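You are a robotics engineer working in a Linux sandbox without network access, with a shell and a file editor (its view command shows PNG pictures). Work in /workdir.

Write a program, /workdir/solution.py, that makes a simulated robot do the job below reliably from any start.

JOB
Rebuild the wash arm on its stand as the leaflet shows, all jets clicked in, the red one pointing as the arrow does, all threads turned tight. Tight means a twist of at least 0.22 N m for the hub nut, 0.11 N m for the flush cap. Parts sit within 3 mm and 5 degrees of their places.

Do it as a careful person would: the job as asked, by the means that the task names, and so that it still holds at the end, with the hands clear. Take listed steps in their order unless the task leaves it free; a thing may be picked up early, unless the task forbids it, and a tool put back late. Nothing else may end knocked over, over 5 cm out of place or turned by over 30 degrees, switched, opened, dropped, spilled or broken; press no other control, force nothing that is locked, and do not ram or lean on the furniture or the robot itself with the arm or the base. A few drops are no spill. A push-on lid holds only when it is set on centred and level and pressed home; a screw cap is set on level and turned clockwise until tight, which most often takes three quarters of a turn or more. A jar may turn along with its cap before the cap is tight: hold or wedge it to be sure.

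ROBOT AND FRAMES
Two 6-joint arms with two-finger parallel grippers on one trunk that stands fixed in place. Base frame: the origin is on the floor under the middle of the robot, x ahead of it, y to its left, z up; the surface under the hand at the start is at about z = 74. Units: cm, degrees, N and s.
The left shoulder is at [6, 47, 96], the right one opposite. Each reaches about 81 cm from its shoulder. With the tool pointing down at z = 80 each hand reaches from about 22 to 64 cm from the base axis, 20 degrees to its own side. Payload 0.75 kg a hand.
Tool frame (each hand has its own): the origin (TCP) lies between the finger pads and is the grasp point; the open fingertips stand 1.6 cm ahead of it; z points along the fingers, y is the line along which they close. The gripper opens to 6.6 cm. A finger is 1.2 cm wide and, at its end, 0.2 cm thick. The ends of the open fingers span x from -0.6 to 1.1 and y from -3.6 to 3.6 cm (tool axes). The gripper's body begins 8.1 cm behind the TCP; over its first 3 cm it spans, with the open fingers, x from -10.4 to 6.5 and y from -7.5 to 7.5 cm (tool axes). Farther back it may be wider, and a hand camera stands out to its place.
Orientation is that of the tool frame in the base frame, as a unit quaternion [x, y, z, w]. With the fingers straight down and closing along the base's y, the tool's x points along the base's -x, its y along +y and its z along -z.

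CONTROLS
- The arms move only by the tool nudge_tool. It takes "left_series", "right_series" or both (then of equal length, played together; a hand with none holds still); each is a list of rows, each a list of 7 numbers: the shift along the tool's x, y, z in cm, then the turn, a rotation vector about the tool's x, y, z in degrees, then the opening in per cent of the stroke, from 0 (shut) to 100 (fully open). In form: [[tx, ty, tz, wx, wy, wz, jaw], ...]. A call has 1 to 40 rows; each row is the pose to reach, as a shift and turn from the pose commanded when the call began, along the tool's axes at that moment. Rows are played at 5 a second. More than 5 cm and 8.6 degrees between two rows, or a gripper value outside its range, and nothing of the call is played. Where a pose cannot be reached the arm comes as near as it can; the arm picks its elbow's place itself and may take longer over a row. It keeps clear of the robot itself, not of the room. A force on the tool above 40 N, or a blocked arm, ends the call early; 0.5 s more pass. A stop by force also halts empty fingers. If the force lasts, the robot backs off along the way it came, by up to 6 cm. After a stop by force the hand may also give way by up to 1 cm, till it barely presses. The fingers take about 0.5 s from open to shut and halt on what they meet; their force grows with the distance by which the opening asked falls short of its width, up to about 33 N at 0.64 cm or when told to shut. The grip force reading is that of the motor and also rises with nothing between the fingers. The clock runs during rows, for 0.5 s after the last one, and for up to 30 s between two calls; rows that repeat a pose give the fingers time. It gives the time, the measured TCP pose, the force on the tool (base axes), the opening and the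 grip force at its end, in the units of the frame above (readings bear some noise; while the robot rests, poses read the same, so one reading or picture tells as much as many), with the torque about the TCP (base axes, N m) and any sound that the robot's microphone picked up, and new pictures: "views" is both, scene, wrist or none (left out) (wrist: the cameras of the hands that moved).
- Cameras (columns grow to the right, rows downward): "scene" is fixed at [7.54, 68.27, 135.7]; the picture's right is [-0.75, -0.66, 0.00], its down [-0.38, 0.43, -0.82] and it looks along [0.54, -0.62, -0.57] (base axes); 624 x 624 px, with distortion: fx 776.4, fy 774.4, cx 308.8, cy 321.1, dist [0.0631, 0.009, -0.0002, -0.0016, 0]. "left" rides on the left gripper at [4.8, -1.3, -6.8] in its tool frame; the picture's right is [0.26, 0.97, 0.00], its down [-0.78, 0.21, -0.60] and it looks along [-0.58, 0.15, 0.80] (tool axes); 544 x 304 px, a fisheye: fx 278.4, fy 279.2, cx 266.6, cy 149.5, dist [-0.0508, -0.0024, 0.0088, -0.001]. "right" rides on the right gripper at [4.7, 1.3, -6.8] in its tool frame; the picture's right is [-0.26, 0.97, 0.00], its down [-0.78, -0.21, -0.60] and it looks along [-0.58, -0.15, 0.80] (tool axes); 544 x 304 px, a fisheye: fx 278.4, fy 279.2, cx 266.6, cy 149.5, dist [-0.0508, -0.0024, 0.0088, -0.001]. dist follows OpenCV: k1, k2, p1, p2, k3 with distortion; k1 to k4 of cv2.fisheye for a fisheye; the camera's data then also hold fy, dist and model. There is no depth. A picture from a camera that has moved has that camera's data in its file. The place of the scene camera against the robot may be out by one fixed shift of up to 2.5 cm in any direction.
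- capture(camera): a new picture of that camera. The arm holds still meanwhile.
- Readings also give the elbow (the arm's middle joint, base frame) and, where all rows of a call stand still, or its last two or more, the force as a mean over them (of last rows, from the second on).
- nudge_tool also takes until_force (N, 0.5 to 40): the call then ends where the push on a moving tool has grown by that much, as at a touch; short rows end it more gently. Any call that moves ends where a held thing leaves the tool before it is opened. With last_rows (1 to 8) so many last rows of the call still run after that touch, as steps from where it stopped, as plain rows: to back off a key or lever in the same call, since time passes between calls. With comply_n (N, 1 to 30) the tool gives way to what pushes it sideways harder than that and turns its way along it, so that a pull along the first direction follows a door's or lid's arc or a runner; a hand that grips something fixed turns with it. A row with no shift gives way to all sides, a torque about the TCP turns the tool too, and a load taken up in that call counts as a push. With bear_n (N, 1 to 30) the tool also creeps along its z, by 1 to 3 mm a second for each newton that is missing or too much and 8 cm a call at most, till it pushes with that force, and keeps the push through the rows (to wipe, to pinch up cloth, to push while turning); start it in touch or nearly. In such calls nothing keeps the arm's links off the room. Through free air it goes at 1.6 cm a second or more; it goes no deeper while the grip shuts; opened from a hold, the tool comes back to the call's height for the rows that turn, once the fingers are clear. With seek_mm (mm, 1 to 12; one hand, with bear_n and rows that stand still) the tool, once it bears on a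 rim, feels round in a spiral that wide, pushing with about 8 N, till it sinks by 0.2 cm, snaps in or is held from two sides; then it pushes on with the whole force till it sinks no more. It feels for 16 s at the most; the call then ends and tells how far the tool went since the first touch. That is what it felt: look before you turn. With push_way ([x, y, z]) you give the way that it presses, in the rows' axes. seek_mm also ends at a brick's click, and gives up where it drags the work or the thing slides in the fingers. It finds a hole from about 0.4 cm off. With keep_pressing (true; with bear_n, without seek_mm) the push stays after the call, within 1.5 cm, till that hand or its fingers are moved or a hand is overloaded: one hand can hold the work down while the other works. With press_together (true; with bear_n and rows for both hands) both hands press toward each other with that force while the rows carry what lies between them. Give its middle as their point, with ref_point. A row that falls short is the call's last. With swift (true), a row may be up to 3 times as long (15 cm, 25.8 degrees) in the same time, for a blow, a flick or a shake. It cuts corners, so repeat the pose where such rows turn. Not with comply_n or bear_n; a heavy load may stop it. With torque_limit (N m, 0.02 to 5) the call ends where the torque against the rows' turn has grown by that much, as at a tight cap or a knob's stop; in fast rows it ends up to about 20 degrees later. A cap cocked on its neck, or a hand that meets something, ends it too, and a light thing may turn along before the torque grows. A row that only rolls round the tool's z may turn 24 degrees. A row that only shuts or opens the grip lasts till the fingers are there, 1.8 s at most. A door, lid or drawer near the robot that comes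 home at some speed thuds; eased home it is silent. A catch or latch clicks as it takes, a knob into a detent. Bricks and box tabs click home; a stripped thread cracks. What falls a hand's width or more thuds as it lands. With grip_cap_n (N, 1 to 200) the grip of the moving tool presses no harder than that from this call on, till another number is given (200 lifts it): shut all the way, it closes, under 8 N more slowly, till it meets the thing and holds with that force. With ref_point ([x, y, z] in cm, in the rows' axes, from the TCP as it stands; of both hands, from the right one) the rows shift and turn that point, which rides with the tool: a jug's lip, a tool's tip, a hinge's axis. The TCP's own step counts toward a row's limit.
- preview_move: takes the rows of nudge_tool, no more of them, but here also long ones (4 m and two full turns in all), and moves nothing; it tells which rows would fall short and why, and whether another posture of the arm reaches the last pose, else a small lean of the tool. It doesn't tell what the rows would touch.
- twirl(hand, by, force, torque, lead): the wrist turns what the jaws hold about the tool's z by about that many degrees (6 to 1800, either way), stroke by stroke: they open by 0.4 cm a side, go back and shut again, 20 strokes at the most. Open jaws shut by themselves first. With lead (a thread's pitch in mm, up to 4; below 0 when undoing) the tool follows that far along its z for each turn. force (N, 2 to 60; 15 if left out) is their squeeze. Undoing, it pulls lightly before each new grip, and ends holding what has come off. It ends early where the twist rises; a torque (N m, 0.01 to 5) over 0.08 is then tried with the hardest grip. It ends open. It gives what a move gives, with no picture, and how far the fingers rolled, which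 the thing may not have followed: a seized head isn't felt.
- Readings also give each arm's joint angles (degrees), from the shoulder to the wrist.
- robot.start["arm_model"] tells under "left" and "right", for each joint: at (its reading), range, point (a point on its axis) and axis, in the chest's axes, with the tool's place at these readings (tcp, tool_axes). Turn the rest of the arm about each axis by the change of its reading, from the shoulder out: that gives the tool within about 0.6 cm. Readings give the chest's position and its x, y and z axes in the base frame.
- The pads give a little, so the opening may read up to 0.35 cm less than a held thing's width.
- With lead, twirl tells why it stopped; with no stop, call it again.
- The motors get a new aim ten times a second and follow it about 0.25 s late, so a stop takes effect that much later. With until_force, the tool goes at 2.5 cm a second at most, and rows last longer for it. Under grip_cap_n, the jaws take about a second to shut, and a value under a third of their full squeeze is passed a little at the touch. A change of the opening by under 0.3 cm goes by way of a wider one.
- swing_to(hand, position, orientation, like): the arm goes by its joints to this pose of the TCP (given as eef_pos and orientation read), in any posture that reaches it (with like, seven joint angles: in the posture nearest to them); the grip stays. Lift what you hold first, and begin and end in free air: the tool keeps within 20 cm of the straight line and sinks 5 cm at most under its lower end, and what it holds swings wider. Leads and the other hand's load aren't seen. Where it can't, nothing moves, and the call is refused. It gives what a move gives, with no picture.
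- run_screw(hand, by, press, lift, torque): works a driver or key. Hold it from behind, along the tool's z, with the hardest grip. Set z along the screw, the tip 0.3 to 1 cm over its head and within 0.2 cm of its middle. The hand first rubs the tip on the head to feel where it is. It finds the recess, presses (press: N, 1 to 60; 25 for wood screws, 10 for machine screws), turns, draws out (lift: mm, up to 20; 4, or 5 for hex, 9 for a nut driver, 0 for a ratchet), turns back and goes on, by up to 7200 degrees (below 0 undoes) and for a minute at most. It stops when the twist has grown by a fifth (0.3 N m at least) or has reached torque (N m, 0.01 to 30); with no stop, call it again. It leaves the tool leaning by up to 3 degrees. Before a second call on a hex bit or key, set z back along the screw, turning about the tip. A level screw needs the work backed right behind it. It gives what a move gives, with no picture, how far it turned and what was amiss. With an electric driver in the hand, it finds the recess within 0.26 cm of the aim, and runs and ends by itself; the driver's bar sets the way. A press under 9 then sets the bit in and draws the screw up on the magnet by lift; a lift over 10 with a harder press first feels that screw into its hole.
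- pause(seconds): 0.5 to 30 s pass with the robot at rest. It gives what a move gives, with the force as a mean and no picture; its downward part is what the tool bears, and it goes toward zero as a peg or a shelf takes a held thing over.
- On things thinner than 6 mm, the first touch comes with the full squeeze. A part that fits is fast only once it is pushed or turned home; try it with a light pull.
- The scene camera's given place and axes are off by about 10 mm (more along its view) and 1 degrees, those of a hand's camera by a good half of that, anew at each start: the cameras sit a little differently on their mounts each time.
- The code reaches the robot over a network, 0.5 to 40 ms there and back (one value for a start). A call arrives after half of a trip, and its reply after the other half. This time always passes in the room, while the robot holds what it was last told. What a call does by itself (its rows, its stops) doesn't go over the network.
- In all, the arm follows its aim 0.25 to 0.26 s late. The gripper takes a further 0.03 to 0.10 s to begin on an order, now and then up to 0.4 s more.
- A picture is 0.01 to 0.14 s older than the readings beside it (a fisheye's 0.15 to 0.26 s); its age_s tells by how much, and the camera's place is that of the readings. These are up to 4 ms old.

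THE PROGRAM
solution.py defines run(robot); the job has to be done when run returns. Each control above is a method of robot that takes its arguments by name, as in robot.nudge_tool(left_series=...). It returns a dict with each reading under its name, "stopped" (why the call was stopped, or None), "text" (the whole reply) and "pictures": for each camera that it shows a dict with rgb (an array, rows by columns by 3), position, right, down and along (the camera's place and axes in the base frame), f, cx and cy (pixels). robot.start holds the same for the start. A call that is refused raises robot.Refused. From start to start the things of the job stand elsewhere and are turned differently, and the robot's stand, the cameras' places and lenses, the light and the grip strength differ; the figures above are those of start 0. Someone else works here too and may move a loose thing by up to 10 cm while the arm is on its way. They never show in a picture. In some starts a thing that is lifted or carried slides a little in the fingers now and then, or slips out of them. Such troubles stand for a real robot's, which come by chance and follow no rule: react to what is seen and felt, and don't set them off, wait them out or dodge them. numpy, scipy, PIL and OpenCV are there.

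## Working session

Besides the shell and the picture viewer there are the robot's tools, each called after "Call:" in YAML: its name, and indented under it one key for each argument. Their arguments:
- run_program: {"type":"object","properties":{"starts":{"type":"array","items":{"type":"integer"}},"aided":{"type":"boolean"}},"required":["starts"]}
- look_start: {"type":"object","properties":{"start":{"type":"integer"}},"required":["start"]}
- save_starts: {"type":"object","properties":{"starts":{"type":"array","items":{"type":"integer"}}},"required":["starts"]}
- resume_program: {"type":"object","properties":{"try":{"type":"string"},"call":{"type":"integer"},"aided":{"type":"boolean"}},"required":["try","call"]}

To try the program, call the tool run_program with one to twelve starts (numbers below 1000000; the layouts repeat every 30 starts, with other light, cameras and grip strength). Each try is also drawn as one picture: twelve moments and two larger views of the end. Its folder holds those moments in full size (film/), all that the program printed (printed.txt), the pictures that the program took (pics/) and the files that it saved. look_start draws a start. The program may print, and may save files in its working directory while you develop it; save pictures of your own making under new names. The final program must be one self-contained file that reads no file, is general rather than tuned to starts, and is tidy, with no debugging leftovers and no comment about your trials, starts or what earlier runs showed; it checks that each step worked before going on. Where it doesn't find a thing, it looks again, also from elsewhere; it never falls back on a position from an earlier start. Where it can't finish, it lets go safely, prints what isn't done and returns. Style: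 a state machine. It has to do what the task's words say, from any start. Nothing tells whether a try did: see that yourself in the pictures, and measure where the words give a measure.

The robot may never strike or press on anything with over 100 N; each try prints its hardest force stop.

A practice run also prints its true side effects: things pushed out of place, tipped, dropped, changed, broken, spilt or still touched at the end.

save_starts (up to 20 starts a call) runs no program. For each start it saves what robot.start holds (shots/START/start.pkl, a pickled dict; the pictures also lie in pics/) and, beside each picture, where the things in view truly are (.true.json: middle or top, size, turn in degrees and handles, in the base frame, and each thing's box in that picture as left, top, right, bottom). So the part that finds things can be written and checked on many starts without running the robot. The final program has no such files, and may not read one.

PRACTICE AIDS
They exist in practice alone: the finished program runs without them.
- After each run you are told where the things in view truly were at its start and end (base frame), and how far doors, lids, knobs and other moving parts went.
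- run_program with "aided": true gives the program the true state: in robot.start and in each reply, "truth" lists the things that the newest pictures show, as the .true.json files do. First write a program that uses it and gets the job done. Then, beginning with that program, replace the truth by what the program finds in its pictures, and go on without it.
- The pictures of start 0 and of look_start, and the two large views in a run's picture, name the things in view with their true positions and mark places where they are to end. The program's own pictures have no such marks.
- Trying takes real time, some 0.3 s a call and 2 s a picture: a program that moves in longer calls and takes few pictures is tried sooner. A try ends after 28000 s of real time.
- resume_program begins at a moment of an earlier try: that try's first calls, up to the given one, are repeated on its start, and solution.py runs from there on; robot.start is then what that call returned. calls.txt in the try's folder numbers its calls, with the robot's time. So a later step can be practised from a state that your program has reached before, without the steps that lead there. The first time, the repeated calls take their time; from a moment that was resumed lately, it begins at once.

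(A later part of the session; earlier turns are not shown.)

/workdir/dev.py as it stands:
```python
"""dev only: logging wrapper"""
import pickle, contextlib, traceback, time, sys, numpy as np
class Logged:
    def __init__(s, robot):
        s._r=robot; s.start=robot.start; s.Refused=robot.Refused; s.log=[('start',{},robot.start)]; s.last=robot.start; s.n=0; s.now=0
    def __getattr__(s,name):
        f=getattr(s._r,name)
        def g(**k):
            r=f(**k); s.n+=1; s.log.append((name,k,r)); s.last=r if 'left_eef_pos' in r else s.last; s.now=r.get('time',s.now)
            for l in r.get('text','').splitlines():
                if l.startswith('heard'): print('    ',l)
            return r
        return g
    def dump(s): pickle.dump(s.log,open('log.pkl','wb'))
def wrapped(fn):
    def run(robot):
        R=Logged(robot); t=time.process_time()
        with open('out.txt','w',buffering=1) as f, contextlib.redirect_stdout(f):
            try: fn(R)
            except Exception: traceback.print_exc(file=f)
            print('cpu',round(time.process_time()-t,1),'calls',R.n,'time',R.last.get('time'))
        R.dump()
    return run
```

```bash
cd /workdir; cat src/g_plan.py; cat devjob.py; cat o.sh ed.py
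```

```text
# ---------------------------------------------------------------- planning

# A part's place in the stand's frame: the height of its underside there, and where it first meets its guide.
Seat = namedtuple("Seat", "kind carrier x height entry")
DECK, SPINDLE_TIP = 6.05, 9.35
SEATS = [Seat(BUSH, STAND, 0, 3.36, SPINDLE_TIP),
         Seat(WASH_ARM, STAND, 0, 4.18, SPINDLE_TIP),
         Seat(WASHER, STAND, 0, 7.05, SPINDLE_TIP),
         Seat(NUT, STAND, 0, 7.85, SPINDLE_TIP),
         *[Seat(CAP, WASH_ARM, x, DECK, 7.65) for x in (-STUD_X, STUD_X)],
         *[Seat(JET, WASH_ARM, x, 5.2, DECK) for x in HOLE_X[:-1]],
         Seat(DRIVE_JET, WASH_ARM, HOLE_X[-1], 5.2, DECK)]

# How a thing is gripped: heights on its axis, best first; how far the fingertips pass that point;
# its radius there; and how far the hand may lean from its axis while fitting it.
Grip = namedtuple("Grip", "heights beyond radius lean")
GRIPS = {JET: Grip((1.45, 1.25, 1.7), 0.3, 0.77, 15), DRIVE_JET: Grip((1.45, 1.2, 1.7), 0.3, 0.77, 15),
         CAP: Grip((1.1, 1.5), 0.5, 1.31, 0), NUT: Grip((1.0, 1.4), 0.5, 1.62, 0),
         WASHER: Grip((0.4, 0.5, 0.6), 0.2, 1.52, 20), BUSH: Grip((1.8, 2.2), 0.5, 0.78, 5),
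         WASH_ARM: Grip((1.6, 2.2, 2.65), 0.6, 2.17, 35), STAND: Grip((2.3, 2.6), 0.6, 1.96, 0)}
LEANS = np.r_[0:41:5, 42.5, 45, 50, 60, 75, 90, 105, 120, 130, 135, 137.5, 150, 165, 180]
UPRIGHT_REACH, ROLL_RANGE = 57.5, 150.0

# A thread's pitch, and the twist to which it is tightened: the job's figure, plus friction and a margin.
Thread = namedtuple("Thread", "pitch twist")
THREADS = {NUT: Thread(0.15, 0.42), CAP: Thread(0.15, 0.26)}

# The gripper's body and the camera's housing, as boxes in the tool's frame.
HAND_BOXES = np.array([[(-10.4, -7.5, -20.0), (6.5, 7.5, -8.1)], [(2.5, -3.8, -9.0), (6.4, 3.8, -5.5)],
                       [(2.5, -3.8, -9.0), (7.8, 3.8, -7.2)]])
HAND_CORNERS = np.array([(box[i, 0], box[j, 1], box[k, 2]) for box in HAND_BOXES for i, j, k in np.ndindex(2, 2, 2)])

# lean is the angle between the fingers and the thing's axis; held is the thing's pose in the tool's frame.
Grasp = namedtuple("Grasp", "arm tool held opening lean cost")


def lean_of(tool):
    return angle_between(tool.R[:, 2], -Z)


def clearance(tool, narrow, wide, points):
    """How far the hand stays from the points and the counter while its jaws are between two openings."""
    tips = np.vstack([finger_corners(wide, sign, FINGER[:, 0]).reshape(-1, 3) for sign in (1, -1)])
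    gap = min(tool.place(tips)[:, 2].min() - TABLE + 0.1, tool.place(HAND_CORNERS)[:, 2].min() - TABLE - 0.3)
    points = tool.local(points[abs(points[:, :2] - tool.p[:2]).max(1) < 20])
    if len(points):
        x, y, behind = points[:, 0], abs(points[:, 1]), FINGERTIP - points[:, 2]
        x0, x1, y0, y1 = (np.interp(behind, FINGER[:, 0], FINGER[:, k]) for k in range(1, 5))
        fingers = np.max([x0 - x, x - x1, narrow / 2 + y0 - y, y - wide / 2 - y1, -behind], 0)
        body = min(np.maximum(low - points, points - high).max(1).min() for low, high in HAND_BOXES)
        gap = min(gap, (fingers - 0.04 * np.maximum(behind, 0)).min(), body - 0.4)
    return gap


def clearance_from_above(tool, narrow, wide, points):
    return min(clearance(tool + way_out(tool) * rise, narrow, wide, points) for rise in (0, 1, 2.5, 5))


def strain(arm, tool, rise):
    """What speaks against working at this pose and up to rise above it; infinite where the arm can't."""
    leeway = min(arm.leeway(tool), arm.leeway(tool + Z * rise) + 1.5)
    corners = tool.place(HAND_CORNERS)
    from_trunk = min(corners[:, 0].min() - 10, tool.place(-HAND * Z)[0] - 17)
    if leeway < 1.5 or from_trunk < 0:
        return math.inf
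    toward_leaflet = (corners[:, 0] - 66 - 0.5 * (corners[:, 2] - TABLE)).max()
    return (0.7 * max(0.0, 10 - leeway) + 6 * max(0.0, 4 - leeway) + 2 * max(0.0, 4 - from_trunk)
            + 3 * max(0.0, toward_leaflet))


def crowding(gap):
    return math.inf if gap < 0.15 else 25 * max(0.0, 0.4 - gap) + 2 * max(0.0, 1.5 - gap)


def cloud_of(things):
    return np.vstack([thing.cloud for thing in things] + [np.zeros((0, 3))])


def grasps(arm, thing, others, leans):
    """The ways in which an arm can grip a thing with the given leans, best first."""
    grip, ideas = GRIPS[thing.kind], []
    for lean in leans:
        for spin in range(0, 360, 10):
            R = thing.pose.R @ turn(Z * spin) @ turn(Y * lean) @ DOWN
            if -R[2, 2] > 0.6 and abs(R[2, 1]) < 0.55:
                for rank, height in enumerate(grip.heights):
                    tool = Pose(thing.pose.place(Z * height) - R @ [PAD_MIDDLE, 0, FINGERTIP - grip.beyond], R)
                    cost = 0.25 * lean_of(tool) + 25 * abs(R[2, 1]) + 4 * rank + strain(arm, tool, 3.5)
                    if cost == math.inf:
                        break
                    ideas.append((cost, tool, lean, height))
    points, ready = cloud_of(others), []
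    beyond = np.hypot(*thing.kind.cloud[:, :2].T) - grip.radius
    own = thing.cloud[(beyond > 0.15) | (beyond < -1.3)]
    for cost, tool, lean, height in sorted(ideas, key=lambda idea: idea[0]):
        while ready and ready[0].cost <= cost:
            yield ready.pop(0)
        for play in (0.85, 0.45):
            opening = 2 * (grip.radius + play)
            extra = crowding(clearance_from_above(tool, 2 * grip.radius, opening + 0.2, np.r_[points, own]))
            if extra < math.inf:
                grasp = Grasp(arm, tool, tool.inverse() @ thing.pose, opening, lean, cost + extra + 10 * (0.85 - play))
                ready = sorted(ready + [grasp], key=lambda g: g.cost)
                break
    yield from ready


def set_down(arm, kind, held, poses, others, rise, extra=lambda tool: 0.0):
    """The best tool pose that puts a held thing at one of these poses, with its cost."""
    tools = [pose @ held.inverse() for pose in poses]
    ideas = sorted([(strain(arm, tool, rise) + extra(tool), k) for k, tool in enumerate(tools)])
    best, points, width = (math.inf, None), cloud_of(others), 2 * GRIPS[kind].radius
    for cost, k in ideas:
        if cost >= best[0]:
            break
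        cost += crowding(clearance_from_above(tools[k], width, width + 1.0, points))
        best = min(best, (cost, tools[k]), key=lambda option: option[0])
    return best


def seat_poses(seat, stand):
    """The poses that the leaflet allows a part on its seat."""
    spins = {DRIVE_JET: [0], WASH_ARM: [0, 180]}.get(seat.kind, range(0, 360, 10))
    return [stand @ flat(seat.x, 0, spin, seat.height) for spin in spins]


def swept(arm, start, goal):
    """Tool poses on the shortest turn between two poses; None where the arm can't follow them."""
    rotation = turn_of(goal.R @ start.R.T)
    steps = 1 + int(max(norm(rotation) / 20, norm(goal.p - start.p) / 8))
    path = [arm.reachable(Pose(start.p + (goal.p - start.p) * t, turn(rotation * t) @ start.R))
            for t in np.arange(steps + 1) / steps]
    jumps = np.diff([backward(arm.side, tool) for tool in path], axis=0)
    return path if min(map(arm.leeway, path)) > 0 and abs(jumps).max() < 70 else None


def fitting(arm, seat, stand, held, others, start):
    """The best tool pose in which a held part sits on its seat, with its cost."""
    rise = seat.entry - seat.height + 3.5

    def extra(tool):
        if seat.kind is WASH_ARM and swept(arm, start + Z * 10, tool + Z * 10) is None:
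            return math.inf
        roll = backward(arm.side, tool)[5]
        return 0.1 * abs(roll + ROLL_RANGE) if seat.kind in THREADS else 0.02 * abs(roll - backward(arm.side, start)[5])
    return set_down(arm, seat.kind, held, seat_poses(seat, stand), others, rise, extra)


def plan_fit(arms, thing, seat, stand, others):
    """A grasp that takes a part straight to its seat, or None."""
    most, best = GRIPS[thing.kind].lean, (math.inf, None)
    place = stand.place([seat.x, 0, 0])
    for arm in arms:
        for size in LEANS[LEANS <= most]:
            if arm.distance(place) < 60 + 20 * math.sin(math.radians(size)) and size < best[0]:
                for grasp in itertools.islice(grasps(arm, thing, others, {size, -size}), 24):
                    if size + grasp.cost >= best[0]:
                        break
                    cost = size + grasp.cost + fitting(arm, seat, stand, grasp.held, others, grasp.tool)[0]
                    best = min(best, (cost, grasp), key=lambda option: option[0])
    return best[1]


def free_spots(arms, taken_points, near, farther=0.0):
    """Bare places on the counter that one of these arms reaches upright, best first."""
    grid = np.stack(np.meshgrid(np.arange(25, 60, 1.5), np.arange(-57, 57, 1.5)), -1).reshape(-1, 2)
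    gap = cKDTree(taken_points[:, :2]).query(grid)[0]
    reach = np.min([np.linalg.norm(grid - shoulder(arm.side)[:2], axis=1) for arm in arms], 0)
    cost = -np.minimum(gap, 7) + 0.3 * np.maximum(reach - 50, 0) + 0.06 * np.linalg.norm(grid - near[:2], axis=1)
    spots = []
    for k in np.argsort(cost):
        if gap[k] > 3.5 and 32 < reach[k] < UPRIGHT_REACH + farther and all(norm(grid[k] - spot) > 4 for spot in spots):
            spots.append(grid[k])
    return spots


def resting(kind, held, spot, upright):
    """The poses in which a held part can be left at a spot, upright or on its side."""
    if upright:
        return [flat(*spot, yaw) for yaw in range(0, 360, 20)]
    across = np.cross(held.R[:, 2], Y)
    up = held.R.T @ (across * -np.sign(across[2] + 1e-9) / norm(across))
    R = swing(up, Z)
    base = Pose(-(R @ kind.middle) * [1, 1, 0] - Z * (kind.cloud @ R[2]).min(), R)
    return [flat(*spot, yaw) @ base for yaw in range(0, 360, 10)]


def stowing(arm, kind, held, spots, others, upright):
    """The best pose in which to leave a held part at one of the spots, with its cost.

    A part that is laid on its side is laid across the arm's reach, so that it can be stood up next.
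    """
    lean = angle_between(held.R[:, 2], -Z)
    lean = lean if upright else abs(lean - 90)
    reach, best = 59.5 + 20 * math.sin(math.radians(lean)), (math.inf, None)
    for rank, spot in enumerate([spot for spot in spots if arm.distance(np.r_[spot, 0]) < reach][:8]):
        if rank >= best[0] or lean > 55:
            break
        poses = [pose for pose in resting(kind, held, spot, upright)
                 if upright or 105 < abs(wrap(heading(pose.R[:, 2]) - arm.bearing(pose.p))) < 130]
        cost, tool = set_down(arm, kind, held, poses, others, 3.5)
        if cost + rank < best[0]:
            best = cost + rank, tool @ held
    return best[0] + 0.3 * lean, best[1]


def plan_rest(arms, thing, spots, others, upright):
    """A grasp by which a part can be left at one of the spots, upright or on its side, or None."""
    best = (math.inf, None)
    for arm, size in itertools.product(arms, LEANS[abs(LEANS - (0 if upright else 90)) <= 50]):
        for grasp in itertools.islice(grasps(arm, thing, others, {size, -size}), 3):
            if grasp.cost < best[0]:
                cost = grasp.cost + stowing(arm, thing.kind, grasp.held, spots, others, upright)[0]
                best = min(best, (cost, grasp), key=lambda option: option[0])
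    return best[1]


def viewpoint(arm, point, azimuth, distance, points):
    """A tool pose from which the camera looks at a point from about that side, or None."""
    ray = -camera_mount(arm.side).p
    ideas = []
    for aside, pitch, farther in itertools.product((0, -20, 20, -40, 40), (0, -12, 12, 25), (0, 4, 8)):
        R = downward(azimuth + aside, pitch)
        tool = Pose(point - R @ ray * ((distance + farther) / norm(ray) - 1), R)
        ideas.append((abs(aside) / 4 + abs(pitch) / 3 + farther + strain(arm, tool, 0), tool))
    return next((tool for cost, tool in sorted(ideas, key=lambda idea: idea[0])
                 if cost < math.inf and clearance_from_above(tool, 0, STROKE, points) > 2), None)


def footprint(pose, length, width):
    """Points that cover a rectangle on the counter."""
    x, y = np.meshgrid(*[np.linspace(-half, half, 2 + int(half)) for half in (length, width)])
    return pose.place(np.c_[x.ravel(), y.ravel(), 0 * x.ravel()])


def plan_drag(arms, stand, seats, things):
    """The shift of the stand that brings the seats within reach, and the ground that it needs for that."""
    shifts = np.array(list(itertools.product(range(-32, 9), range(-20, 21), [0])), float)
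    cost = 0.4 * np.linalg.norm(shifts, axis=1)
    for seat in seats:
        places = stand.pose.place([seat.x, 0, 0]) + shifts
        beyond = [np.linalg.norm((places - shoulder(arm.side))[:, :2], axis=1) - UPRIGHT_REACH for arm in arms]
        parts = [thing.middle for thing in things if thing.kind is seat.kind]
        own = beyond[np.argmin([sum(map(arm.distance, parts)) for arm in arms])]
        nearest, give = np.min(beyond, 0), 18 * math.sin(math.radians(GRIPS[seat.kind].lean))
        by_other = np.where(nearest > give / 2, 500 if seat is seats[0] else 100, 500 if seat.kind is WASH_ARM else 8)
        cost += np.where(own < give, 0.7 * np.maximum(own + 1.5, 0), by_other + np.maximum(nearest + 1.5, 0))
    plate, bar = footprint(stand.pose, 11, 4.5), footprint(stand.pose, 16, 1.6)
    cost += 1000 * (plate[:, 0].min() + shifts[:, 0] < COUNTER[0, 0])
    fixed = cKDTree(np.r_[cloud_of([thing for thing in things if thing.kind not in PARTS])[:, :2], [(0, 0)]])
    least_gap = min(1.5, fixed.query(plate[:, :2])[0].min() - 0.2)
    best = (math.inf, None, None)
    for k in np.argsort(cost):
        if cost[k] >= best[0]:
            break
        total, ground = cost[k], bar + shifts[k]
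        if shifts[k].any():
            path = np.vstack([plate + shifts[k] * t for t in np.linspace(0, 1, 2 + int(norm(shifts[k]) / 1.5))])
            gap = fixed.query(path[:, :2], distance_upper_bound=3)[0].min()
            total, ground = total + 3 + (2000 if gap < least_gap else 3 * max(0.0, 2.5 - gap)), np.r_[ground, path]
        best = min(best, (total + 8 * len(in_the_way(things, ground)), shifts[k], ground), key=lambda option: option[0])
    return best[1:]


def plan_haul(arms, stand, grip_on, shift, others):
    """A grasp by which the stand can be drawn along the shift, or as much of it as can be; or None."""
    points = cloud_of([thing for thing in others if abs(stand.pose.local(thing.middle)[1]) > 2])
    for share in (1.0, 0.7, 0.4):
        best = (math.inf, None)
        for arm, size in itertools.product(arms, LEANS[LEANS <= 45]):
            for grasp in itertools.islice(grasps(arm, grip_on, others, {size, -size}), 6):
                if grasp.cost < best[0]:
                    path = [grasp.tool + shift * t for t in np.linspace(0, share, 6)[1:]]
                    cost = grasp.cost + max(strain(arm, tool, 3.5) + crowding(clearance(tool, 0, STROKE, points) - 0.5)
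                                            for tool in path)
                    best = min(best, (cost, grasp), key=lambda option: option[0])
        if best[1]:
            return best[1], shift * share
    return None, shift


def in_the_way(things, ground):
    return [thing for thing in things
            if thing.kind in PARTS and np.hypot(*(ground - thing.middle)[:, :2].T).min() < 2.0 + thing.kind.radius]
"""dev only: traced job with snapshots"""
import sys, os, io, pickle, time, numpy as np, cv2
sys.path.insert(0,'/workdir')
import main as M
from dev import wrapped
np.set_printoptions(precision=2,suppress=True,linewidth=200)
KINDS={k.name:k for k in (*M.PARTS,M.WASH_ARM,M.STAND,*M.BOARDS)}
class P(pickle.Pickler):
    def persistent_id(s,o):
        if isinstance(o,M.Kind): return o.name
        if o is s.robot: return 'robot'
        if isinstance(o,M.Seat): return M.SEATS.index(o)
class U(pickle.Unpickler):
    def persistent_load(s,i): return s.robot if i=='robot' else M.SEATS[i] if isinstance(i,int) else KINDS[i]
def drawn(v,T,s=2,gam=.8,scene=None):
    im=cv2.resize((255*(v.rgb/255.)**gam).astype(np.uint8),None,fx=s,fy=s,interpolation=cv2.INTER_CUBIC)
    for t in T:
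        for e in M.traces(t,[v],scene or T):
            for a,w in zip(e.pixels,e.weights): cv2.circle(im,tuple(np.round(((a+.5)*s-.5)*8).astype(int)),7,(255,0,255) if w==1 else (0,255,255),-1,cv2.LINE_AA,3)
    return im
LAST={}
def spy(name):
    f=getattr(M,name)
    def g(*a,**k):
        LAST[name]=r=f(*a,**k); return r
    setattr(M,name,g)
spy('refit'); spy('merit')
def armspy(name):
    f=getattr(M.Arm,name)
    def g(s,*a,**k):
        n=s.robot.n; r=f(s,*a,**k)
        if name=='land': print('    land n%d miss'%(s.robot.n-n),a[0].p-s.tool.p)
        if name=='sink': print('    sink miss',a[0].p-s.tool.p)
        if name=='press': print('    press',a[0],s.tool.p,s.snapped)
        if name=='grip': print('    grip %.2f -> %.2f'%(a[0],s.width),s.tool.p,'snap'*s.snapped)
        if name=='play' and (r or k): print('    play',k,r,'q6 %.0f Tz %.2f w %.2f'%(s.q[5],s.twist,s.width),s.tool.p)
        elif name=='play' and len(a[0])==1: print('    step q6 %.1f Tz %.2f w %.2f'%(s.q[5],s.twist,s.width))
        return r
    setattr(M.Arm,name,g)
for n in ('land','sink','press','grip','play'): armspy(n)
class DevJob(M.Job):
    PICS=True
    def pic(s,v,name,T):
        if not s.PICS: return
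        os.makedirs('dbg',exist_ok=True); cv2.imwrite('dbg/%04d_%s.jpg'%(s.robot.n,name),drawn(v,T,scene=s.things)[...,::-1],[1,88])
    def step(s,state):
        os.makedirs('snap',exist_ok=True); f=f'snap/{s.robot.n}.pkl'
        if not os.path.exists(f):
            p=P(open(f,'wb')); p.robot=s.robot; p.dump((s,state.__name__)); open('snap/index','a').write(' '.join(map(str,[s.robot.n,*key(getattr(s.robot,'last',None) or s.robot.start)]))+'\n')
        t=time.process_time(); name=state.__name__
        print('[%d t=%s] %s %s %.1f'%(s.robot.n,s.robot.now,name,s.seat.kind.name,s.seat.x),s.arm.side[0])
        if name in STOP or (STOP_AT and s.seat is M.SEATS[STOP_AT]): return None
        r=super().step(state)
        if name in('survey','search','look_again'):
            for x in s.things if name!='look_again' else [s.stand]+[s.part]*(s.part is not None): print('   ',x.kind.name,x.middle,'tilt %.0f yaw %.0f'%(x.pose.tilt,x.pose.yaw),'%.2f'%getattr(x,'score',0))
        if r and r.__name__ in('pick','drag'):
            g=s.grasp
            if r.__name__=='pick': print('    plan',g.arm.side,s.part.kind.name,s.part.middle,'tilt %.0f lean %.0f cost %.1f open %.1f'%(s.part.pose.tilt,g.lean,g.cost,g.opening),'q',M.backward(g.arm.side,g.tool).round(),s.purpose.__name__,s.upright if s.purpose.__name__!='insert' else '','cpu %.1f'%(time.process_time()-t))
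            else: print('    shift',s.shift)
        return r
    def inspect(s,*a,**k):
        V=super().inspect(*a,**k)
        for v in V: s.robot.n+=0
        print('    inspect',len(V)); return V
    def see_stand(s,views,slack):
        b=s.place(M.DECK); y=s.stand.pose.yaw
        try: super().see_stand(views,slack)
        finally:
            print('    #%d stand %.2f d'%(s.robot.n,LAST['refit']),s.place(M.DECK)-b,'z %.2f dyaw %.1f tilt %.1f'%(s.place(M.DECK)[2]-M.DECK,M.wrap(s.stand.pose.yaw-y),s.stand.pose.tilt)); s.pic(views[0],'stand',[s.stand,*s.fitted.values()]+[s.part]*(s.held is not None))
    def see_part(s,view):
        b=s.part.middle
        try: super().see_part(view)
        finally:
            print('    #%d part %.2f/%.2f d'%(s.robot.n,LAST['refit'],LAST['merit']),s.part.middle-b,'tilt %.1f'%s.part.pose.tilt); s.pic(view,'part',[s.part])
    def see_held(s,view):
        b=s.held
        try: super().see_held(view)
        finally:
            print('    #%d held %.2f'%(s.robot.n,LAST['refit']),s.held.p,'d',s.held.p-b.p,M.turn_of(s.held.R@b.R.T).round(1)); s.pic(view,'held',[s.part])
    def offsets(s,part,seat,views):
        r=super().offsets(part,seat,views); print('    offsets',seat.kind.name,seat.x,np.array(r)); return r
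def key(r):
    if 'left_eef_pos' in r: return np.r_[r['left_eef_pos'],r['right_eef_pos'],r['left_gripper_width'],r['right_gripper_width'],r['time']/100]
    p=list(r['pictures'].values())[0]; return np.r_[p['position'],p['along'],p['rgb'][::8,::8].mean((0,1))/100]
STOP=(); STOP_AT=0
def load(path,robot):
    u=U(open(path,'rb')); u.robot=robot; return u.load()
@wrapped
def run(robot):
    if robot.start.get('time')==0:
        job=DevJob(robot); state=job.survey
    else:
        import glob
        k=key(robot.start); L=[(np.abs(np.array(l.split()[1:],float)-k).sum(),-i,f[:-5]+l.split()[0]+'.pkl') for i,f in enumerate(sorted(glob.glob('/workdir/runs/*/snap/index'))) for l in open(f)]
        d,_,path=min(L); print('resume',path,d); assert d<.5; robot.n=int(os.path.basename(path)[:-4]); job,name=load(path,robot); state=getattr(job,name)
    while state: state=job.step(state)
#!/bin/bash
# o.sh [run] : compact trace
d=$(ls -d /workdir/runs/${1:-}* | tail -1); echo $d; cut -c1-${W:-140} $d/out.txt | grep -v "\] choose\|\] recover\|\] plan_\|^    [a-z ]* \[.*\] tilt .* yaw"
def sub(f,a,b):
    f='/workdir/'+(f if '.' in f else [g for g in __import__('glob').glob('src/*.py',root_dir='/workdir') if g.startswith('src/'+f)][0])
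    s=open(f).read(); assert s.count(a)==1,(f,s.count(a),a); open(f,'w').write(s.replace(a,b))
def between(f,a,b,new):
    """replace from a up to (not including) b"""
    f='/workdir/'+(f if '.' in f else [g for g in __import__('glob').glob('src/*.py',root_dir='/workdir') if g.startswith('src/'+f)][0])
    s=open(f).read(); assert s.count(a)==1,(f,s.count(a),a); i=s.index(a); j=s.index(b,i+1) if b else len(s); open(f,'w').write(s[:i]+new+s[j:])
```

```bash
cd /workdir; cat src/d_shapes.py src/f_find.py
```

```text
# ---------------------------------------------------------------- shapes of the things

def circle(count, start=0.0):
    a = start + (np.arange(count) + 0.5) * 2 * np.pi / count
    return np.c_[np.cos(a), np.sin(a), 0 * a]


def spaced(a, b, step):
    """Points on the line from a to b, each in the middle of its share."""
    count = max(2, int(round(norm(np.subtract(b, a)) / step)))
    return np.linspace(a, b, 2 * count + 1)[1::2]


class Shape:
    """A solid in a frame of its own, within the box from low to high.

    outline(eye) gives points on the edges that show from there, their tangents, their outward
    directions and their weights: 1 on the silhouette, CREASE on an edge between two visible faces.
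    """

    CREASE = 0.5

    def crossing(self, points, eye):
        """Which lines of sight cross the box, and from what depth to what depth."""
        points, eye = self.frame.local(points), self.frame.local(eye)
        way = (eye - points) / np.linalg.norm(eye - points, axis=1)[:, None] + 1e-9
        a, b = (self.low - points) / way, (self.high - points) / way
        near, far = np.maximum(np.minimum(a, b).max(1), 0.06), np.maximum(a, b).min(1)
        return near < far, points + way * near[:, None], points + way * far[:, None]

    def hides(self, points, eye):
        hit, near, far = self.crossing(points, eye)
        if hit.any():
            hit[hit] = self.inside(np.linspace(near[hit], far[hit], 14)).any(0)
        return hit


class Block(Shape):
    """A box; its edges are used up to the given distance from the corners."""

    def __init__(self, low, high, rounded=0.0):
        self.frame = Pose()
        self.corners = np.array([np.minimum(low, high), np.maximum(low, high)], float)
        self.low, self.high = self.corners[0] + 0.04, self.corners[1] - 0.04
        self.hulls = [np.array([[self.corners[i, 0], self.corners[j, 1], self.corners[k, 2]]
                                for i, j, k in np.ndindex(2, 2, 2)])]
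        edges = []
        for axis, i, j in np.ndindex(2 if rounded else 3, 2, 2):
            along, first, second = np.roll(np.eye(3), -axis, 0)
            base = self.corners[i] * first + self.corners[j] * second
            ends = base + self.corners * along + np.outer([rounded, -rounded], along)
            edges += [(p, along, first * (2 * i - 1), second * (2 * j - 1))
                      for p in spaced(*ends, 0.35 + norm(ends[1] - ends[0]) / 40)]
        self.points, self.tangents, self.first, self.second = np.array(edges).transpose(1, 0, 2)
        x, y, z = (np.linspace(a, b, 2 + int((b - a) / 0.45)) for a, b in self.corners.T)
        self.cloud = np.r_[np.stack(np.meshgrid(x, y, z[-1]), -1).reshape(-1, 3), self.hulls[0]]

    def hides(self, points, eye):
        return self.crossing(points, eye)[0]

    def outline(self, eye):
        a, b = (((eye - self.points) * face).sum(1) > 0 for face in (self.first, self.second))
        return self.points, self.tangents, self.first + self.second, (a ^ b) + self.CREASE * (a & b)


class Lathe(Shape):
    """A solid of revolution; its profile (r, z) runs counter-clockwise round its section."""

    CELL = 0.02

    def __init__(self, profile, at=(0, 0, 0), axis=Z):
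        self.frame, self.profile = Pose(at, swing(Z, axis)), np.array(profile, float)
        radius, height = self.profile.max(0)
        self.low, self.high = np.array([-radius, -radius, 0]), np.array([radius, radius, height])
        self.count = int(12 + 12 * radius)
        self.steps = np.roll(self.profile, -1, 0) - self.profile
        self.normals = self.steps[:, ::-1] * [1, -1] / np.linalg.norm(self.steps, axis=1)[:, None]
        section = np.zeros((int(height / self.CELL) + 12, int(radius / self.CELL) + 6), np.uint8)
        cv2.fillPoly(section, [np.round(self.profile / self.CELL).astype(np.int32) + [0, 5]], 1)
        self.section = cv2.erode(section, np.ones((5, 5), np.uint8)) > 0
        walls = [(a, a + step) for a, step in zip(self.profile, self.steps) if step[1] > 0]
        self.hulls = [self.frame.place(np.vstack([circle(20) * r + Z * z for r, z in wall])) for wall in walls]
        self.cloud = self.frame.place(np.vstack([circle(int(4 + 16 * r)) * r + Z * z for a, b in walls
                                                 for r, z in np.linspace(a, b, 2 + int((b - a)[1] / 0.45))]))
        self.flanks = np.array([(*p, *step, *n) for a, step, n in zip(self.profile, self.steps, self.normals)
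                                if n[0] > 0.1 and norm(step) > 0.25 for p in spaced(a, a + step, 0.25)]
                               ).reshape(-1, 6)

    def inside(self, points):
        rows = np.clip(points[..., 2] / self.CELL + 5.5, 0, self.section.shape[0] - 1)
        columns = np.minimum(np.hypot(points[..., 0], points[..., 1]) / self.CELL + 0.5, self.section.shape[1] - 1)
        return self.section[rows.astype(int), columns.astype(int)]

    def outline(self, eye):
        eye = self.frame.local(eye)
        reach, toward = math.hypot(eye[0], eye[1]) + 1e-9, math.atan2(eye[1], eye[0])
        out = circle(self.count, toward)

        def revolve(rz):
            return rz[:, 0, None, None] * out + rz[:, 1, None, None] * Z
        before = np.roll(self.normals, 1, 0)
        rims, first, second = revolve(self.profile), revolve(before), revolve(self.normals)
        a, b = (((eye - rims) * face).sum(-1) > 0 for face in (first, second))
        sharp = ((before * self.normals).sum(1) < 0.5)[:, None]
        weights = ((a ^ b) + self.CREASE * (a & b & sharp)) * (self.profile[:, :1] > 0)
        parts = [(rims.reshape(-1, 3), np.tile(out[:, [1, 0, 2]] * [-1, 1, 0], (len(rims), 1)),
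                  (first + second).reshape(-1, 3), weights.ravel())]
        r, z, dr, dz, nr, nz = self.flanks.T[:, :, None]
        cosine = (r - nz * (eye[2] - z) / nr) / reach
        for sign in (1, -1):
            angle = toward + sign * np.arccos(np.clip(cosine, -1, 1))
            u = np.cos(angle) * X + np.sin(angle) * Y
            parts.append((u * r + Z * z, u * dr + Z * dz, u * nr + Z * nz, 1.0 * (abs(cosine[:, 0]) < 1)))
        points, tangents, outward, weights = (np.concatenate(column) for column in zip(*parts))
        return self.frame.place(points), tangents @ self.frame.R.T, outward @ self.frame.R.T, weights


class Mouth(Shape):
    """The rim of a round hole in a face that looks up."""

    def __init__(self, at, radius):
        self.at, self.radius, self.hulls, self.cloud = np.array(at, float), radius, [], np.zeros((0, 3))

    def hides(self, points, eye):
        return np.zeros(len(points), bool)

    def outline(self, eye):
        out = circle(20)
        return self.at + out * self.radius, np.cross(Z, out), out, np.full(len(out), 1.0 * (eye[2] > self.at[2]))


class Kind(Shape):
    """A sort of thing: its shapes, with the origin in the middle of its underside, and its colour."""

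    def __init__(self, name, colour, *shapes):
        self.name, self.colour, self.shapes, self.frame = name, colour, shapes, Pose()
        self.cloud = np.vstack([shape.cloud for shape in shapes])
        self.low, self.high = self.cloud.min(0), self.cloud.max(0)
        self.height, self.radius = self.high[2], shapes[0].high[0]
        self.middle = Z * self.height / 2

    def hides(self, points, eye):
        hit = self.crossing(points, eye)[0]
        if hit.any():
            hit[hit] = np.any([shape.hides(points[hit], eye) for shape in self.shapes], 0)
        return hit

    def outline(self, eye):
        columns = [np.concatenate(column) for column in zip(*[shape.outline(eye) for shape in self.shapes])]
        shown = columns[3] > 0
        shown[shown] = ~self.hides(columns[0][shown], eye)
        return [column[shown] for column in columns]


def tube(inner, outer, height, at=(0, 0, 0), axis=Z):
    return Lathe([(inner, 0), (outer, 0), (outer, height), (inner, height)], at, axis)


BAR_TOP, HUB_TOP, STUD_TOP, STUD_X, HOLE_X = 1.73, 2.72, 3.3, 14.32, (-10.5, -7.5, -4.5, 4.5, 7.5, 10.5)
ARROW = np.array([12.1, 0.0, BAR_TOP])
PLATE_TOP, COLLAR_TOP, CRADLE_TOP, LUG_TOP, SPINDLE_TOP = 0.92, 3.09, 3.98, 4.94, 9.13
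BOARD_TOP, STEM = 0.63, 0.77

JET = Kind("spray jet", "blue",
           Lathe([(0, 0), (0.4, 0), (0.4, STEM), (0.77, STEM), (0.77, 2.01), (0.38, 2.74), (0, 2.74)]))
DRIVE_JET = Kind("drive jet", "red",
                 Lathe([(0, 0), (0.4, 0), (0.4, STEM), (0.77, STEM), (0.77, 2.06), (0.39, 2.36), (0, 2.36)]),
                 tube(0, 0.3, 1.62, Z * 1.87, turn(X * 70) @ Z))
CAP = Kind("flush cap", "dark", Lathe([(0, 0), (1.31, 0), (1.31, 1.56), (1.19, 2.05), (0, 2.05)]))
NUT = Kind("hub nut", "yellow", Lathe([(0, 0), (1.62, 0), (1.62, 1.67), (1.57, 1.91), (0, 1.91)]))
WASHER = Kind("thrust washer", "yellow", tube(0.6, 1.52, 0.73))
BUSH = Kind("bearing bush", None,
            Lathe([(0.48, 0), (1.58, 0), (1.58, 0.82), (0.78, 0.82), (0.78, 2.91), (0.48, 2.91)]))
WASH_ARM = Kind("wash arm", None,
                tube(0.82, 2.17, HUB_TOP),
                *[Block((s * 1.4, -1.6, 0), (s * 16, 1.6, BAR_TOP)) for s in (1, -1)],
                *[tube(0, 0.55, STUD_TOP - BAR_TOP, (s * STUD_X, 0, BAR_TOP)) for s in (1, -1)],
                *[Mouth((x, 0, BAR_TOP), 0.45) for x in HOLE_X])
STAND = Kind("stand", "navy",
             Block((-10.98, -4.46, 0), (10.98, 4.46, PLATE_TOP)),
             tube(0, 1.96, COLLAR_TOP - PLATE_TOP, Z * PLATE_TOP),
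             tube(0, 0.46, SPINDLE_TOP - COLLAR_TOP, Z * COLLAR_TOP),
             *[Block((s * 8.46, -2.28, PLATE_TOP), (s * 9.59, 2.28, CRADLE_TOP)) for s in (1, -1)],
             *[Block((s * 8.46, t * 1.73, CRADLE_TOP), (s * 9.59, t * 2.28, LUG_TOP))
               for s in (1, -1) for t in (1, -1)])
ARM_BOARD = Kind("arm board", "green",
                 Block((-16.5, -9, 0), (16.5, 9, BOARD_TOP), 1.5),
                 *[Block((s * 8.57, -7.97, BOARD_TOP), (s * 9.43, -2.05, 1.16)) for s in (1, -1)])
JET_BOARD = Kind("jet board", None,
                 Block((-10.5, -9, 0), (10.5, 9, BOARD_TOP), 1.5),
                 *[tube(0.5, 0.86, 1.06, (x, y, BOARD_TOP)) for x in (-7, -1.5) for y in (-5.5, 0, 5.5)])
BOARDS = (ARM_BOARD, JET_BOARD)
PARTS = (JET, DRIVE_JET, CAP, NUT, WASHER, BUSH)


# ---------------------------------------------------------------- finding things

COUNTER = np.array([[21.0, -64.0], [83.0, 60.0]])


class Chart:
    """A grid over a part of the counter, on to which pictures are laid as seen from above."""

    def __init__(self, area, cell):
        self.low, self.cell = area[0], cell
        self.size = tuple(int(n) for n in (area[1] - area[0]) / cell)
        self.xy = (np.stack(np.meshgrid(*map(np.arange, self.size)), -1) * cell + self.low).astype(np.float32)

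    def lay(self, view, image, height):
        """The image as it lies on a level plane, and how much the view counts in each cell."""
        points = np.dstack([self.xy, np.full(self.xy.shape[:2], height, np.float32)])
        inside = (points - view.eye.p.astype(np.float32)) @ view.eye.R.astype(np.float32)
        pixels = view.lens.pixels(inside)
        steepness = (view.eye.p[2] - height) / np.linalg.norm(inside, axis=2)
        return sample(image, pixels), (within(view.free, pixels) * ramp(steepness, 0.45, 0.8)).astype(np.float32)

    def raised(self, image, view, height, other):
        """A view's map of one level plane, carried over to another."""
        scale = (view.eye.p[2] - other) / (view.eye.p[2] - height)
        foot = (view.eye.p[:2] - self.low) / self.cell
        return cv2.warpAffine(image, np.c_[np.eye(2) * scale, foot * (1 - scale)], self.size)

    def peaks(self, views, heights, respond, apart, least, count):
        """The places in space where the views agree best that there is what respond looks for."""
        level, sums = float(np.mean(heights)), np.zeros((len(heights), *self.xy.shape[:2], 2), np.float32)
        for view in views:
            response = np.dstack(respond(view, level)).astype(np.float32)
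            sums += [self.raised(response, view, level, height) for height in heights]
        scores = sums[..., 0] / (sums[..., 1] + 0.5)
        height = heights[scores.argmax(0)]
        return [np.r_[self.xy[cell], height[cell]] for cell in self.summits(scores.max(0), apart, least)[:count]]

    def summits(self, score, apart, least):
        """The cells where a score is highest, best first."""
        cells = np.argwhere((score == ndimage.maximum_filter(score, int(2 * apart / self.cell))) & (score > least))
        return sorted(map(tuple, cells), key=lambda cell: -score[cell])

    def grain(self, view, height):
        """The direction of the edges in a view, as a unit vector at twice their angle, and its weight."""
        image, weight = self.lay(view, view.rgb, height)
        image = cv2.GaussianBlur(np.sqrt(image), (0, 0), 0.7)
        gx, gy = cv2.Sobel(image, -1, 1, 0), cv2.Sobel(image, -1, 0, 1)
        scale = weight / ((gx * gx + gy * gy).sum(2) + 6.0)
        return (gx * gx - gy * gy).sum(2) * scale, 2 * (gx * gy).sum(2) * scale, weight

    def stencil(self, reach):
        steps = np.arange(-int(reach / self.cell), int(reach / self.cell) + 1) * self.cell
        return np.meshgrid(steps, steps)

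    def rings(self, *radii):
        """Looks for level circles of these radii round one centre."""
        x, y = self.stencil(max(radii) + 0.4)
        r = np.hypot(x, y) + 1e-9
        band = sum(np.exp(-0.5 * ((r - radius) / 0.09) ** 2) / radius for radius in radii)
        stencils = [band / band.sum() * factor for factor in ((x * x - y * y) / r ** 2, 2 * x * y / r ** 2, 1)]

        def respond(view, height):
            a, b, weight = (cv2.filter2D(image, -1, s) for image, s in zip(self.grain(view, height), stencils))
            return a + b, weight
        return respond

    def patch(self, kind):
        """Looks for a patch of a part's colour."""
        def respond(view, height):
            mask, weight = self.lay(view, view.mask(kind.colour), height)
            near, far = ([cv2.GaussianBlur(image, (0, 0), size / self.cell) for image in (mask * weight, weight)]
                         for size in (0.35 + 0.3 * kind.radius, 1.0 + kind.radius))
            return near[0] - far[0] * near[1] / (far[1] + 0.01), near[1]
        return respond


def around(point, reach):
    return np.clip([point[:2] - reach, point[:2] + reach], *COUNTER)


def overlap(thing, views):
    """How well a part's silhouette covers the patch of its colour, from 0 to 1."""
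    both, either = 0.0, 60.0
    for view in views:
        if thing.shows_in(view):
            hulls = [view.pixels(thing.pose.place(hull)) for shape in thing.kind.shapes for hull in shape.hulls]
            scale = view.lens.f[0] / norm(thing.middle - view.eye.p)
            low = np.maximum(np.vstack(hulls).min(0) - scale, 0).astype(int)
            high = (np.vstack(hulls).max(0) + scale).astype(int)
            mask, free = (image[low[1]:high[1], low[0]:high[0]] for image in (view.mask(thing.kind.colour), view.free))
            shape = np.zeros(mask.shape, np.uint8)
            for hull in hulls:
                fill_hull(shape, hull - low)
            both += (mask * shape * free).sum() * 150 / scale ** 2
            either += (np.maximum(mask * grow(shape, round(0.4 * scale)), shape) * free).sum() * 150 / scale ** 2
    return both / either


def placed(kind, point, local, R, spread=LOOSE):
    """A thing with its own point local at the given point."""
    return Thing(kind, Pose(point - R @ local, R), spread)


def best_of(things, score, count=1):
    for thing in things:
        thing.score = score(thing)
    return sorted(things, key=lambda thing: -thing.score)[:count]


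def merit(thing, views, scene):
    """How well a thing's pose explains the pictures; one that sinks into the counter counts less."""
    score = support(thing, views, scene)
    if thing.kind.colour and thing.kind in PARTS:
        score = (score + overlap(thing, views)) / 2
    return score - 0.2 * max(0.0, TABLE - 0.2 - thing.cloud[:, 2].min())


def likeliest(tries, views, scene):
    """The best of some poses of a part, or its standing upright on the counter or a board."""
    best = best_of(tries, lambda thing: merit(thing, views, scene))[0]
    for level in TABLE + np.array([0, BOARD_TOP]):
        if abs(best.middle[2] - best.kind.middle[2] - level) < 0.35:
            yaw = max(tries, key=lambda thing: thing.score + (thing.axis[2] > 0.9)).pose.yaw
            upright = fit(Thing(best.kind, flat(*best.middle[:2], yaw, level), LEVEL), views, (3, 2, 1.5), scene)
            upright.score = merit(upright, views, scene) + 0.03
            best = max(best, upright, key=lambda thing: thing.score)
    return best


def part_at(kind, middle, views, scene):
    """The pose of a coloured part that explains the pictures best: upright, upside down or lying."""
    spins = [turn(Z * spin) for spin in range(0, 360, 45 if kind is DRIVE_JET else 360)]
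    leans = [np.eye(3)] + [turn(X * 180)] * (kind in (JET, DRIVE_JET))
    leans += [turn(axis * (20 if kind is WASHER else 90)) for axis in circle(8)]
    tries = [placed(kind, middle, kind.middle, lean @ spin) for lean in leans for spin in spins]
    tries = best_of(tries, lambda thing: overlap(thing, views) + 0.05 * (thing.axis[2] > 0.99), 7 + len(spins))
    tries = [fit(thing, views, (7, 4, 2.5), scene, by_colour=True) for thing in tries]
    tries = [fit(thing, views, (2.5, 1.5), scene) for thing in best_of(tries, lambda t: overlap(t, views), 5)]
    return likeliest(tries, views, scene)


def taken(point, scene):
    """Whether a known thing, other than a board, is at this place."""
    return any(thing.kind not in BOARDS and cKDTree(thing.cloud).query(point)[0] < min(0.95, 0.7 * thing.kind.radius)
               or thing.kind in PARTS and norm(thing.middle - point) < thing.kind.radius for thing in scene)


def find_parts(kind, views, area, scene, count):
    chart = Chart(area, 0.2)
    middles = chart.peaks(views, TABLE + np.arange(0.4, 3.7, 0.4), chart.patch(kind), 1.1 * kind.radius, 0.2, 12)
    return [part_at(kind, middle, views, scene) for middle in [m for m in middles if not taken(m, scene)][:count + 2]]


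def find_bushes(views, area, scene):
    """Finds the bush by the circles of its top end and of its flange."""
    chart, tries = Chart(area, 0.12), []
    for radii, z in (((0.48, 0.78), BUSH.height), ((1.58,), 0.82)):
        for point in chart.peaks(views, TABLE + z + np.array([0, 0.35, 0.7]), chart.rings(*radii), 1.5, 0.2, 14):
            if not taken(point, scene):
                leans = [np.eye(3)] + [turn(22 * axis) for axis in circle(8)]
                tries += best_of([placed(BUSH, point, Z * z, R) for R in leans], lambda t: support(t, views, scene), 2)
    tries = best_of(tries, lambda thing: thing.score, 6)
    return [likeliest([fit(thing, views, (5, 3, 2, 1.5), scene)], views, scene) for thing in tries]


def find_wash_arms(views, area, scene):
    chart, found = Chart(area, 0.15), []
    for hub in chart.peaks(views, TABLE + np.arange(2.8, 5.7, 0.4), chart.rings(0.83, 2.17), 2.0, 0.15, 4):
        poses = [placed(WASH_ARM, hub, Z * HUB_TOP, turn(Z * yaw) @ turn(Y * pitch)).pose
                 for yaw in np.arange(0, 360, 1.5) for pitch in (-6, -3, 0, 3, 6)]
        arrows = np.array([pose.place(ARROW) for pose in poses])[:, None] + np.r_[circle(6) * 0.25, [0 * Z]]
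        redness = sum(sample(view.mask("red"), view.pixels(arrows)) * view.sees(arrows) for view in views).mean(1)
        if redness.max() > 0.15:
            pose = poses[redness.argmax()]
            found += [fit(placed(WASH_ARM, hub, Z * HUB_TOP, pose.R @ turn(X * roll)), views, (6, 4, 2.5, 1.5), scene)
                      for roll in (-10, 0, 10)]
    return found


def find_slabs(kind, views, area, scene):
    """Finds the stand or a board by the rectangle of its top face."""
    chart, (length, width, top) = Chart(area, 0.3), kind.shapes[0].corners[1]
    if kind.colour:
        laid = [chart.lay(view, view.mask(kind.colour), TABLE + top) for view in views]
        laid = [((2 * mask - 1) * weight, weight) for mask, weight in laid]
    else:
        laid = [chart.grain(view, TABLE + top) for view in views]
    *maps, weight = np.sum(laid, 0)
    maps = [image / (weight + 0.5) for image in maps]
    x, y = chart.stencil(math.hypot(length, width) + 2)
    yaws, scores = np.arange(0, 180, 3.0), []
    for c, s in zip(np.cos(np.radians(yaws)), np.sin(np.radians(yaws))):
        u, v = abs(x * c + y * s) - length, abs(y * c - x * s) - width
        beyond = np.maximum(u, v)
        if kind.colour:
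            stencils = [(beyond < 0) * 1.0 - 0.5 * ((beyond > 0) & (beyond < 2))]
        else:
            band = np.exp(-0.5 * (beyond / 0.35) ** 2) * np.sign(u - v)
            stencils = [band * (c * c - s * s), band * 2 * c * s]
        scores.append(sum(cv2.filter2D(image, -1, stencil, borderType=cv2.BORDER_CONSTANT)
                          for image, stencil in zip(maps, stencils)))
    best, yaw = np.max(scores, 0), yaws[np.argmax(scores, 0)]
    return [fit(Thing(kind, flat(*chart.xy[cell], yaw[cell] + half), LEVEL), views, (6, 4, 2.5), scene)
            for cell in chart.summits(best, 4.0, 0.0)[:1 if kind.colour else 6] for half in (0, 180)]


def find(kind, views, area=COUNTER, scene=(), count=1):
    """Up to count things of a kind that the views show within an area, apart from those of the scene."""
    if kind in PARTS and kind.colour:
        found, least = find_parts(kind, views, area, scene, count), 0.55
    elif kind is BUSH:
        found, least = find_bushes(views, area, scene), 0.48
    else:
        found = find_wash_arms(views, area, scene) if kind is WASH_ARM else find_slabs(kind, views, area, scene)
        found, least = best_of(found, lambda thing: support(thing, views, scene)), 0.4 if kind is WASH_ARM else 0.2
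    kept = []
    for thing in sorted(found, key=lambda thing: -thing.score):
        if thing.score > least and (kind not in PARTS or not taken(thing.middle, [*scene, *kept])):
            kept.append(thing)
    return kept[:count]


INVENTORY = {STAND: 1, ARM_BOARD: 1, JET_BOARD: 1, WASH_ARM: 1, NUT: 1, WASHER: 1, CAP: 2, JET: 5, DRIVE_JET: 1, BUSH: 1}


def take_stock(views):
    """Calibrates the arms from the pictures of the survey, and gives the things that they show."""
    for arm in dict.fromkeys(view.arm for view in views):
        calibrate_mount(arm, [view for view in views if view.arm is arm])
    calibrate_roughly(views)
    slabs = [Thing(Kind(kind.name, kind.colour, kind.shapes[0]), thing.pose, LEVEL)
             for kind in (STAND, ARM_BOARD) for thing in find_slabs(kind, views, COUNTER, ())[:1]]
    calibrate(slabs, views, (20, 14, 10, 7, 5), by_colour=True)
    things = []
    for kind, count in INVENTORY.items():
        things += find(kind, views, COUNTER, things, count)
        if kind is JET_BOARD:
            calibrate(things, views, (5, 3, 2))
    calibrate(things, views, (2.5, 1.5, 1.5))
    return things
```

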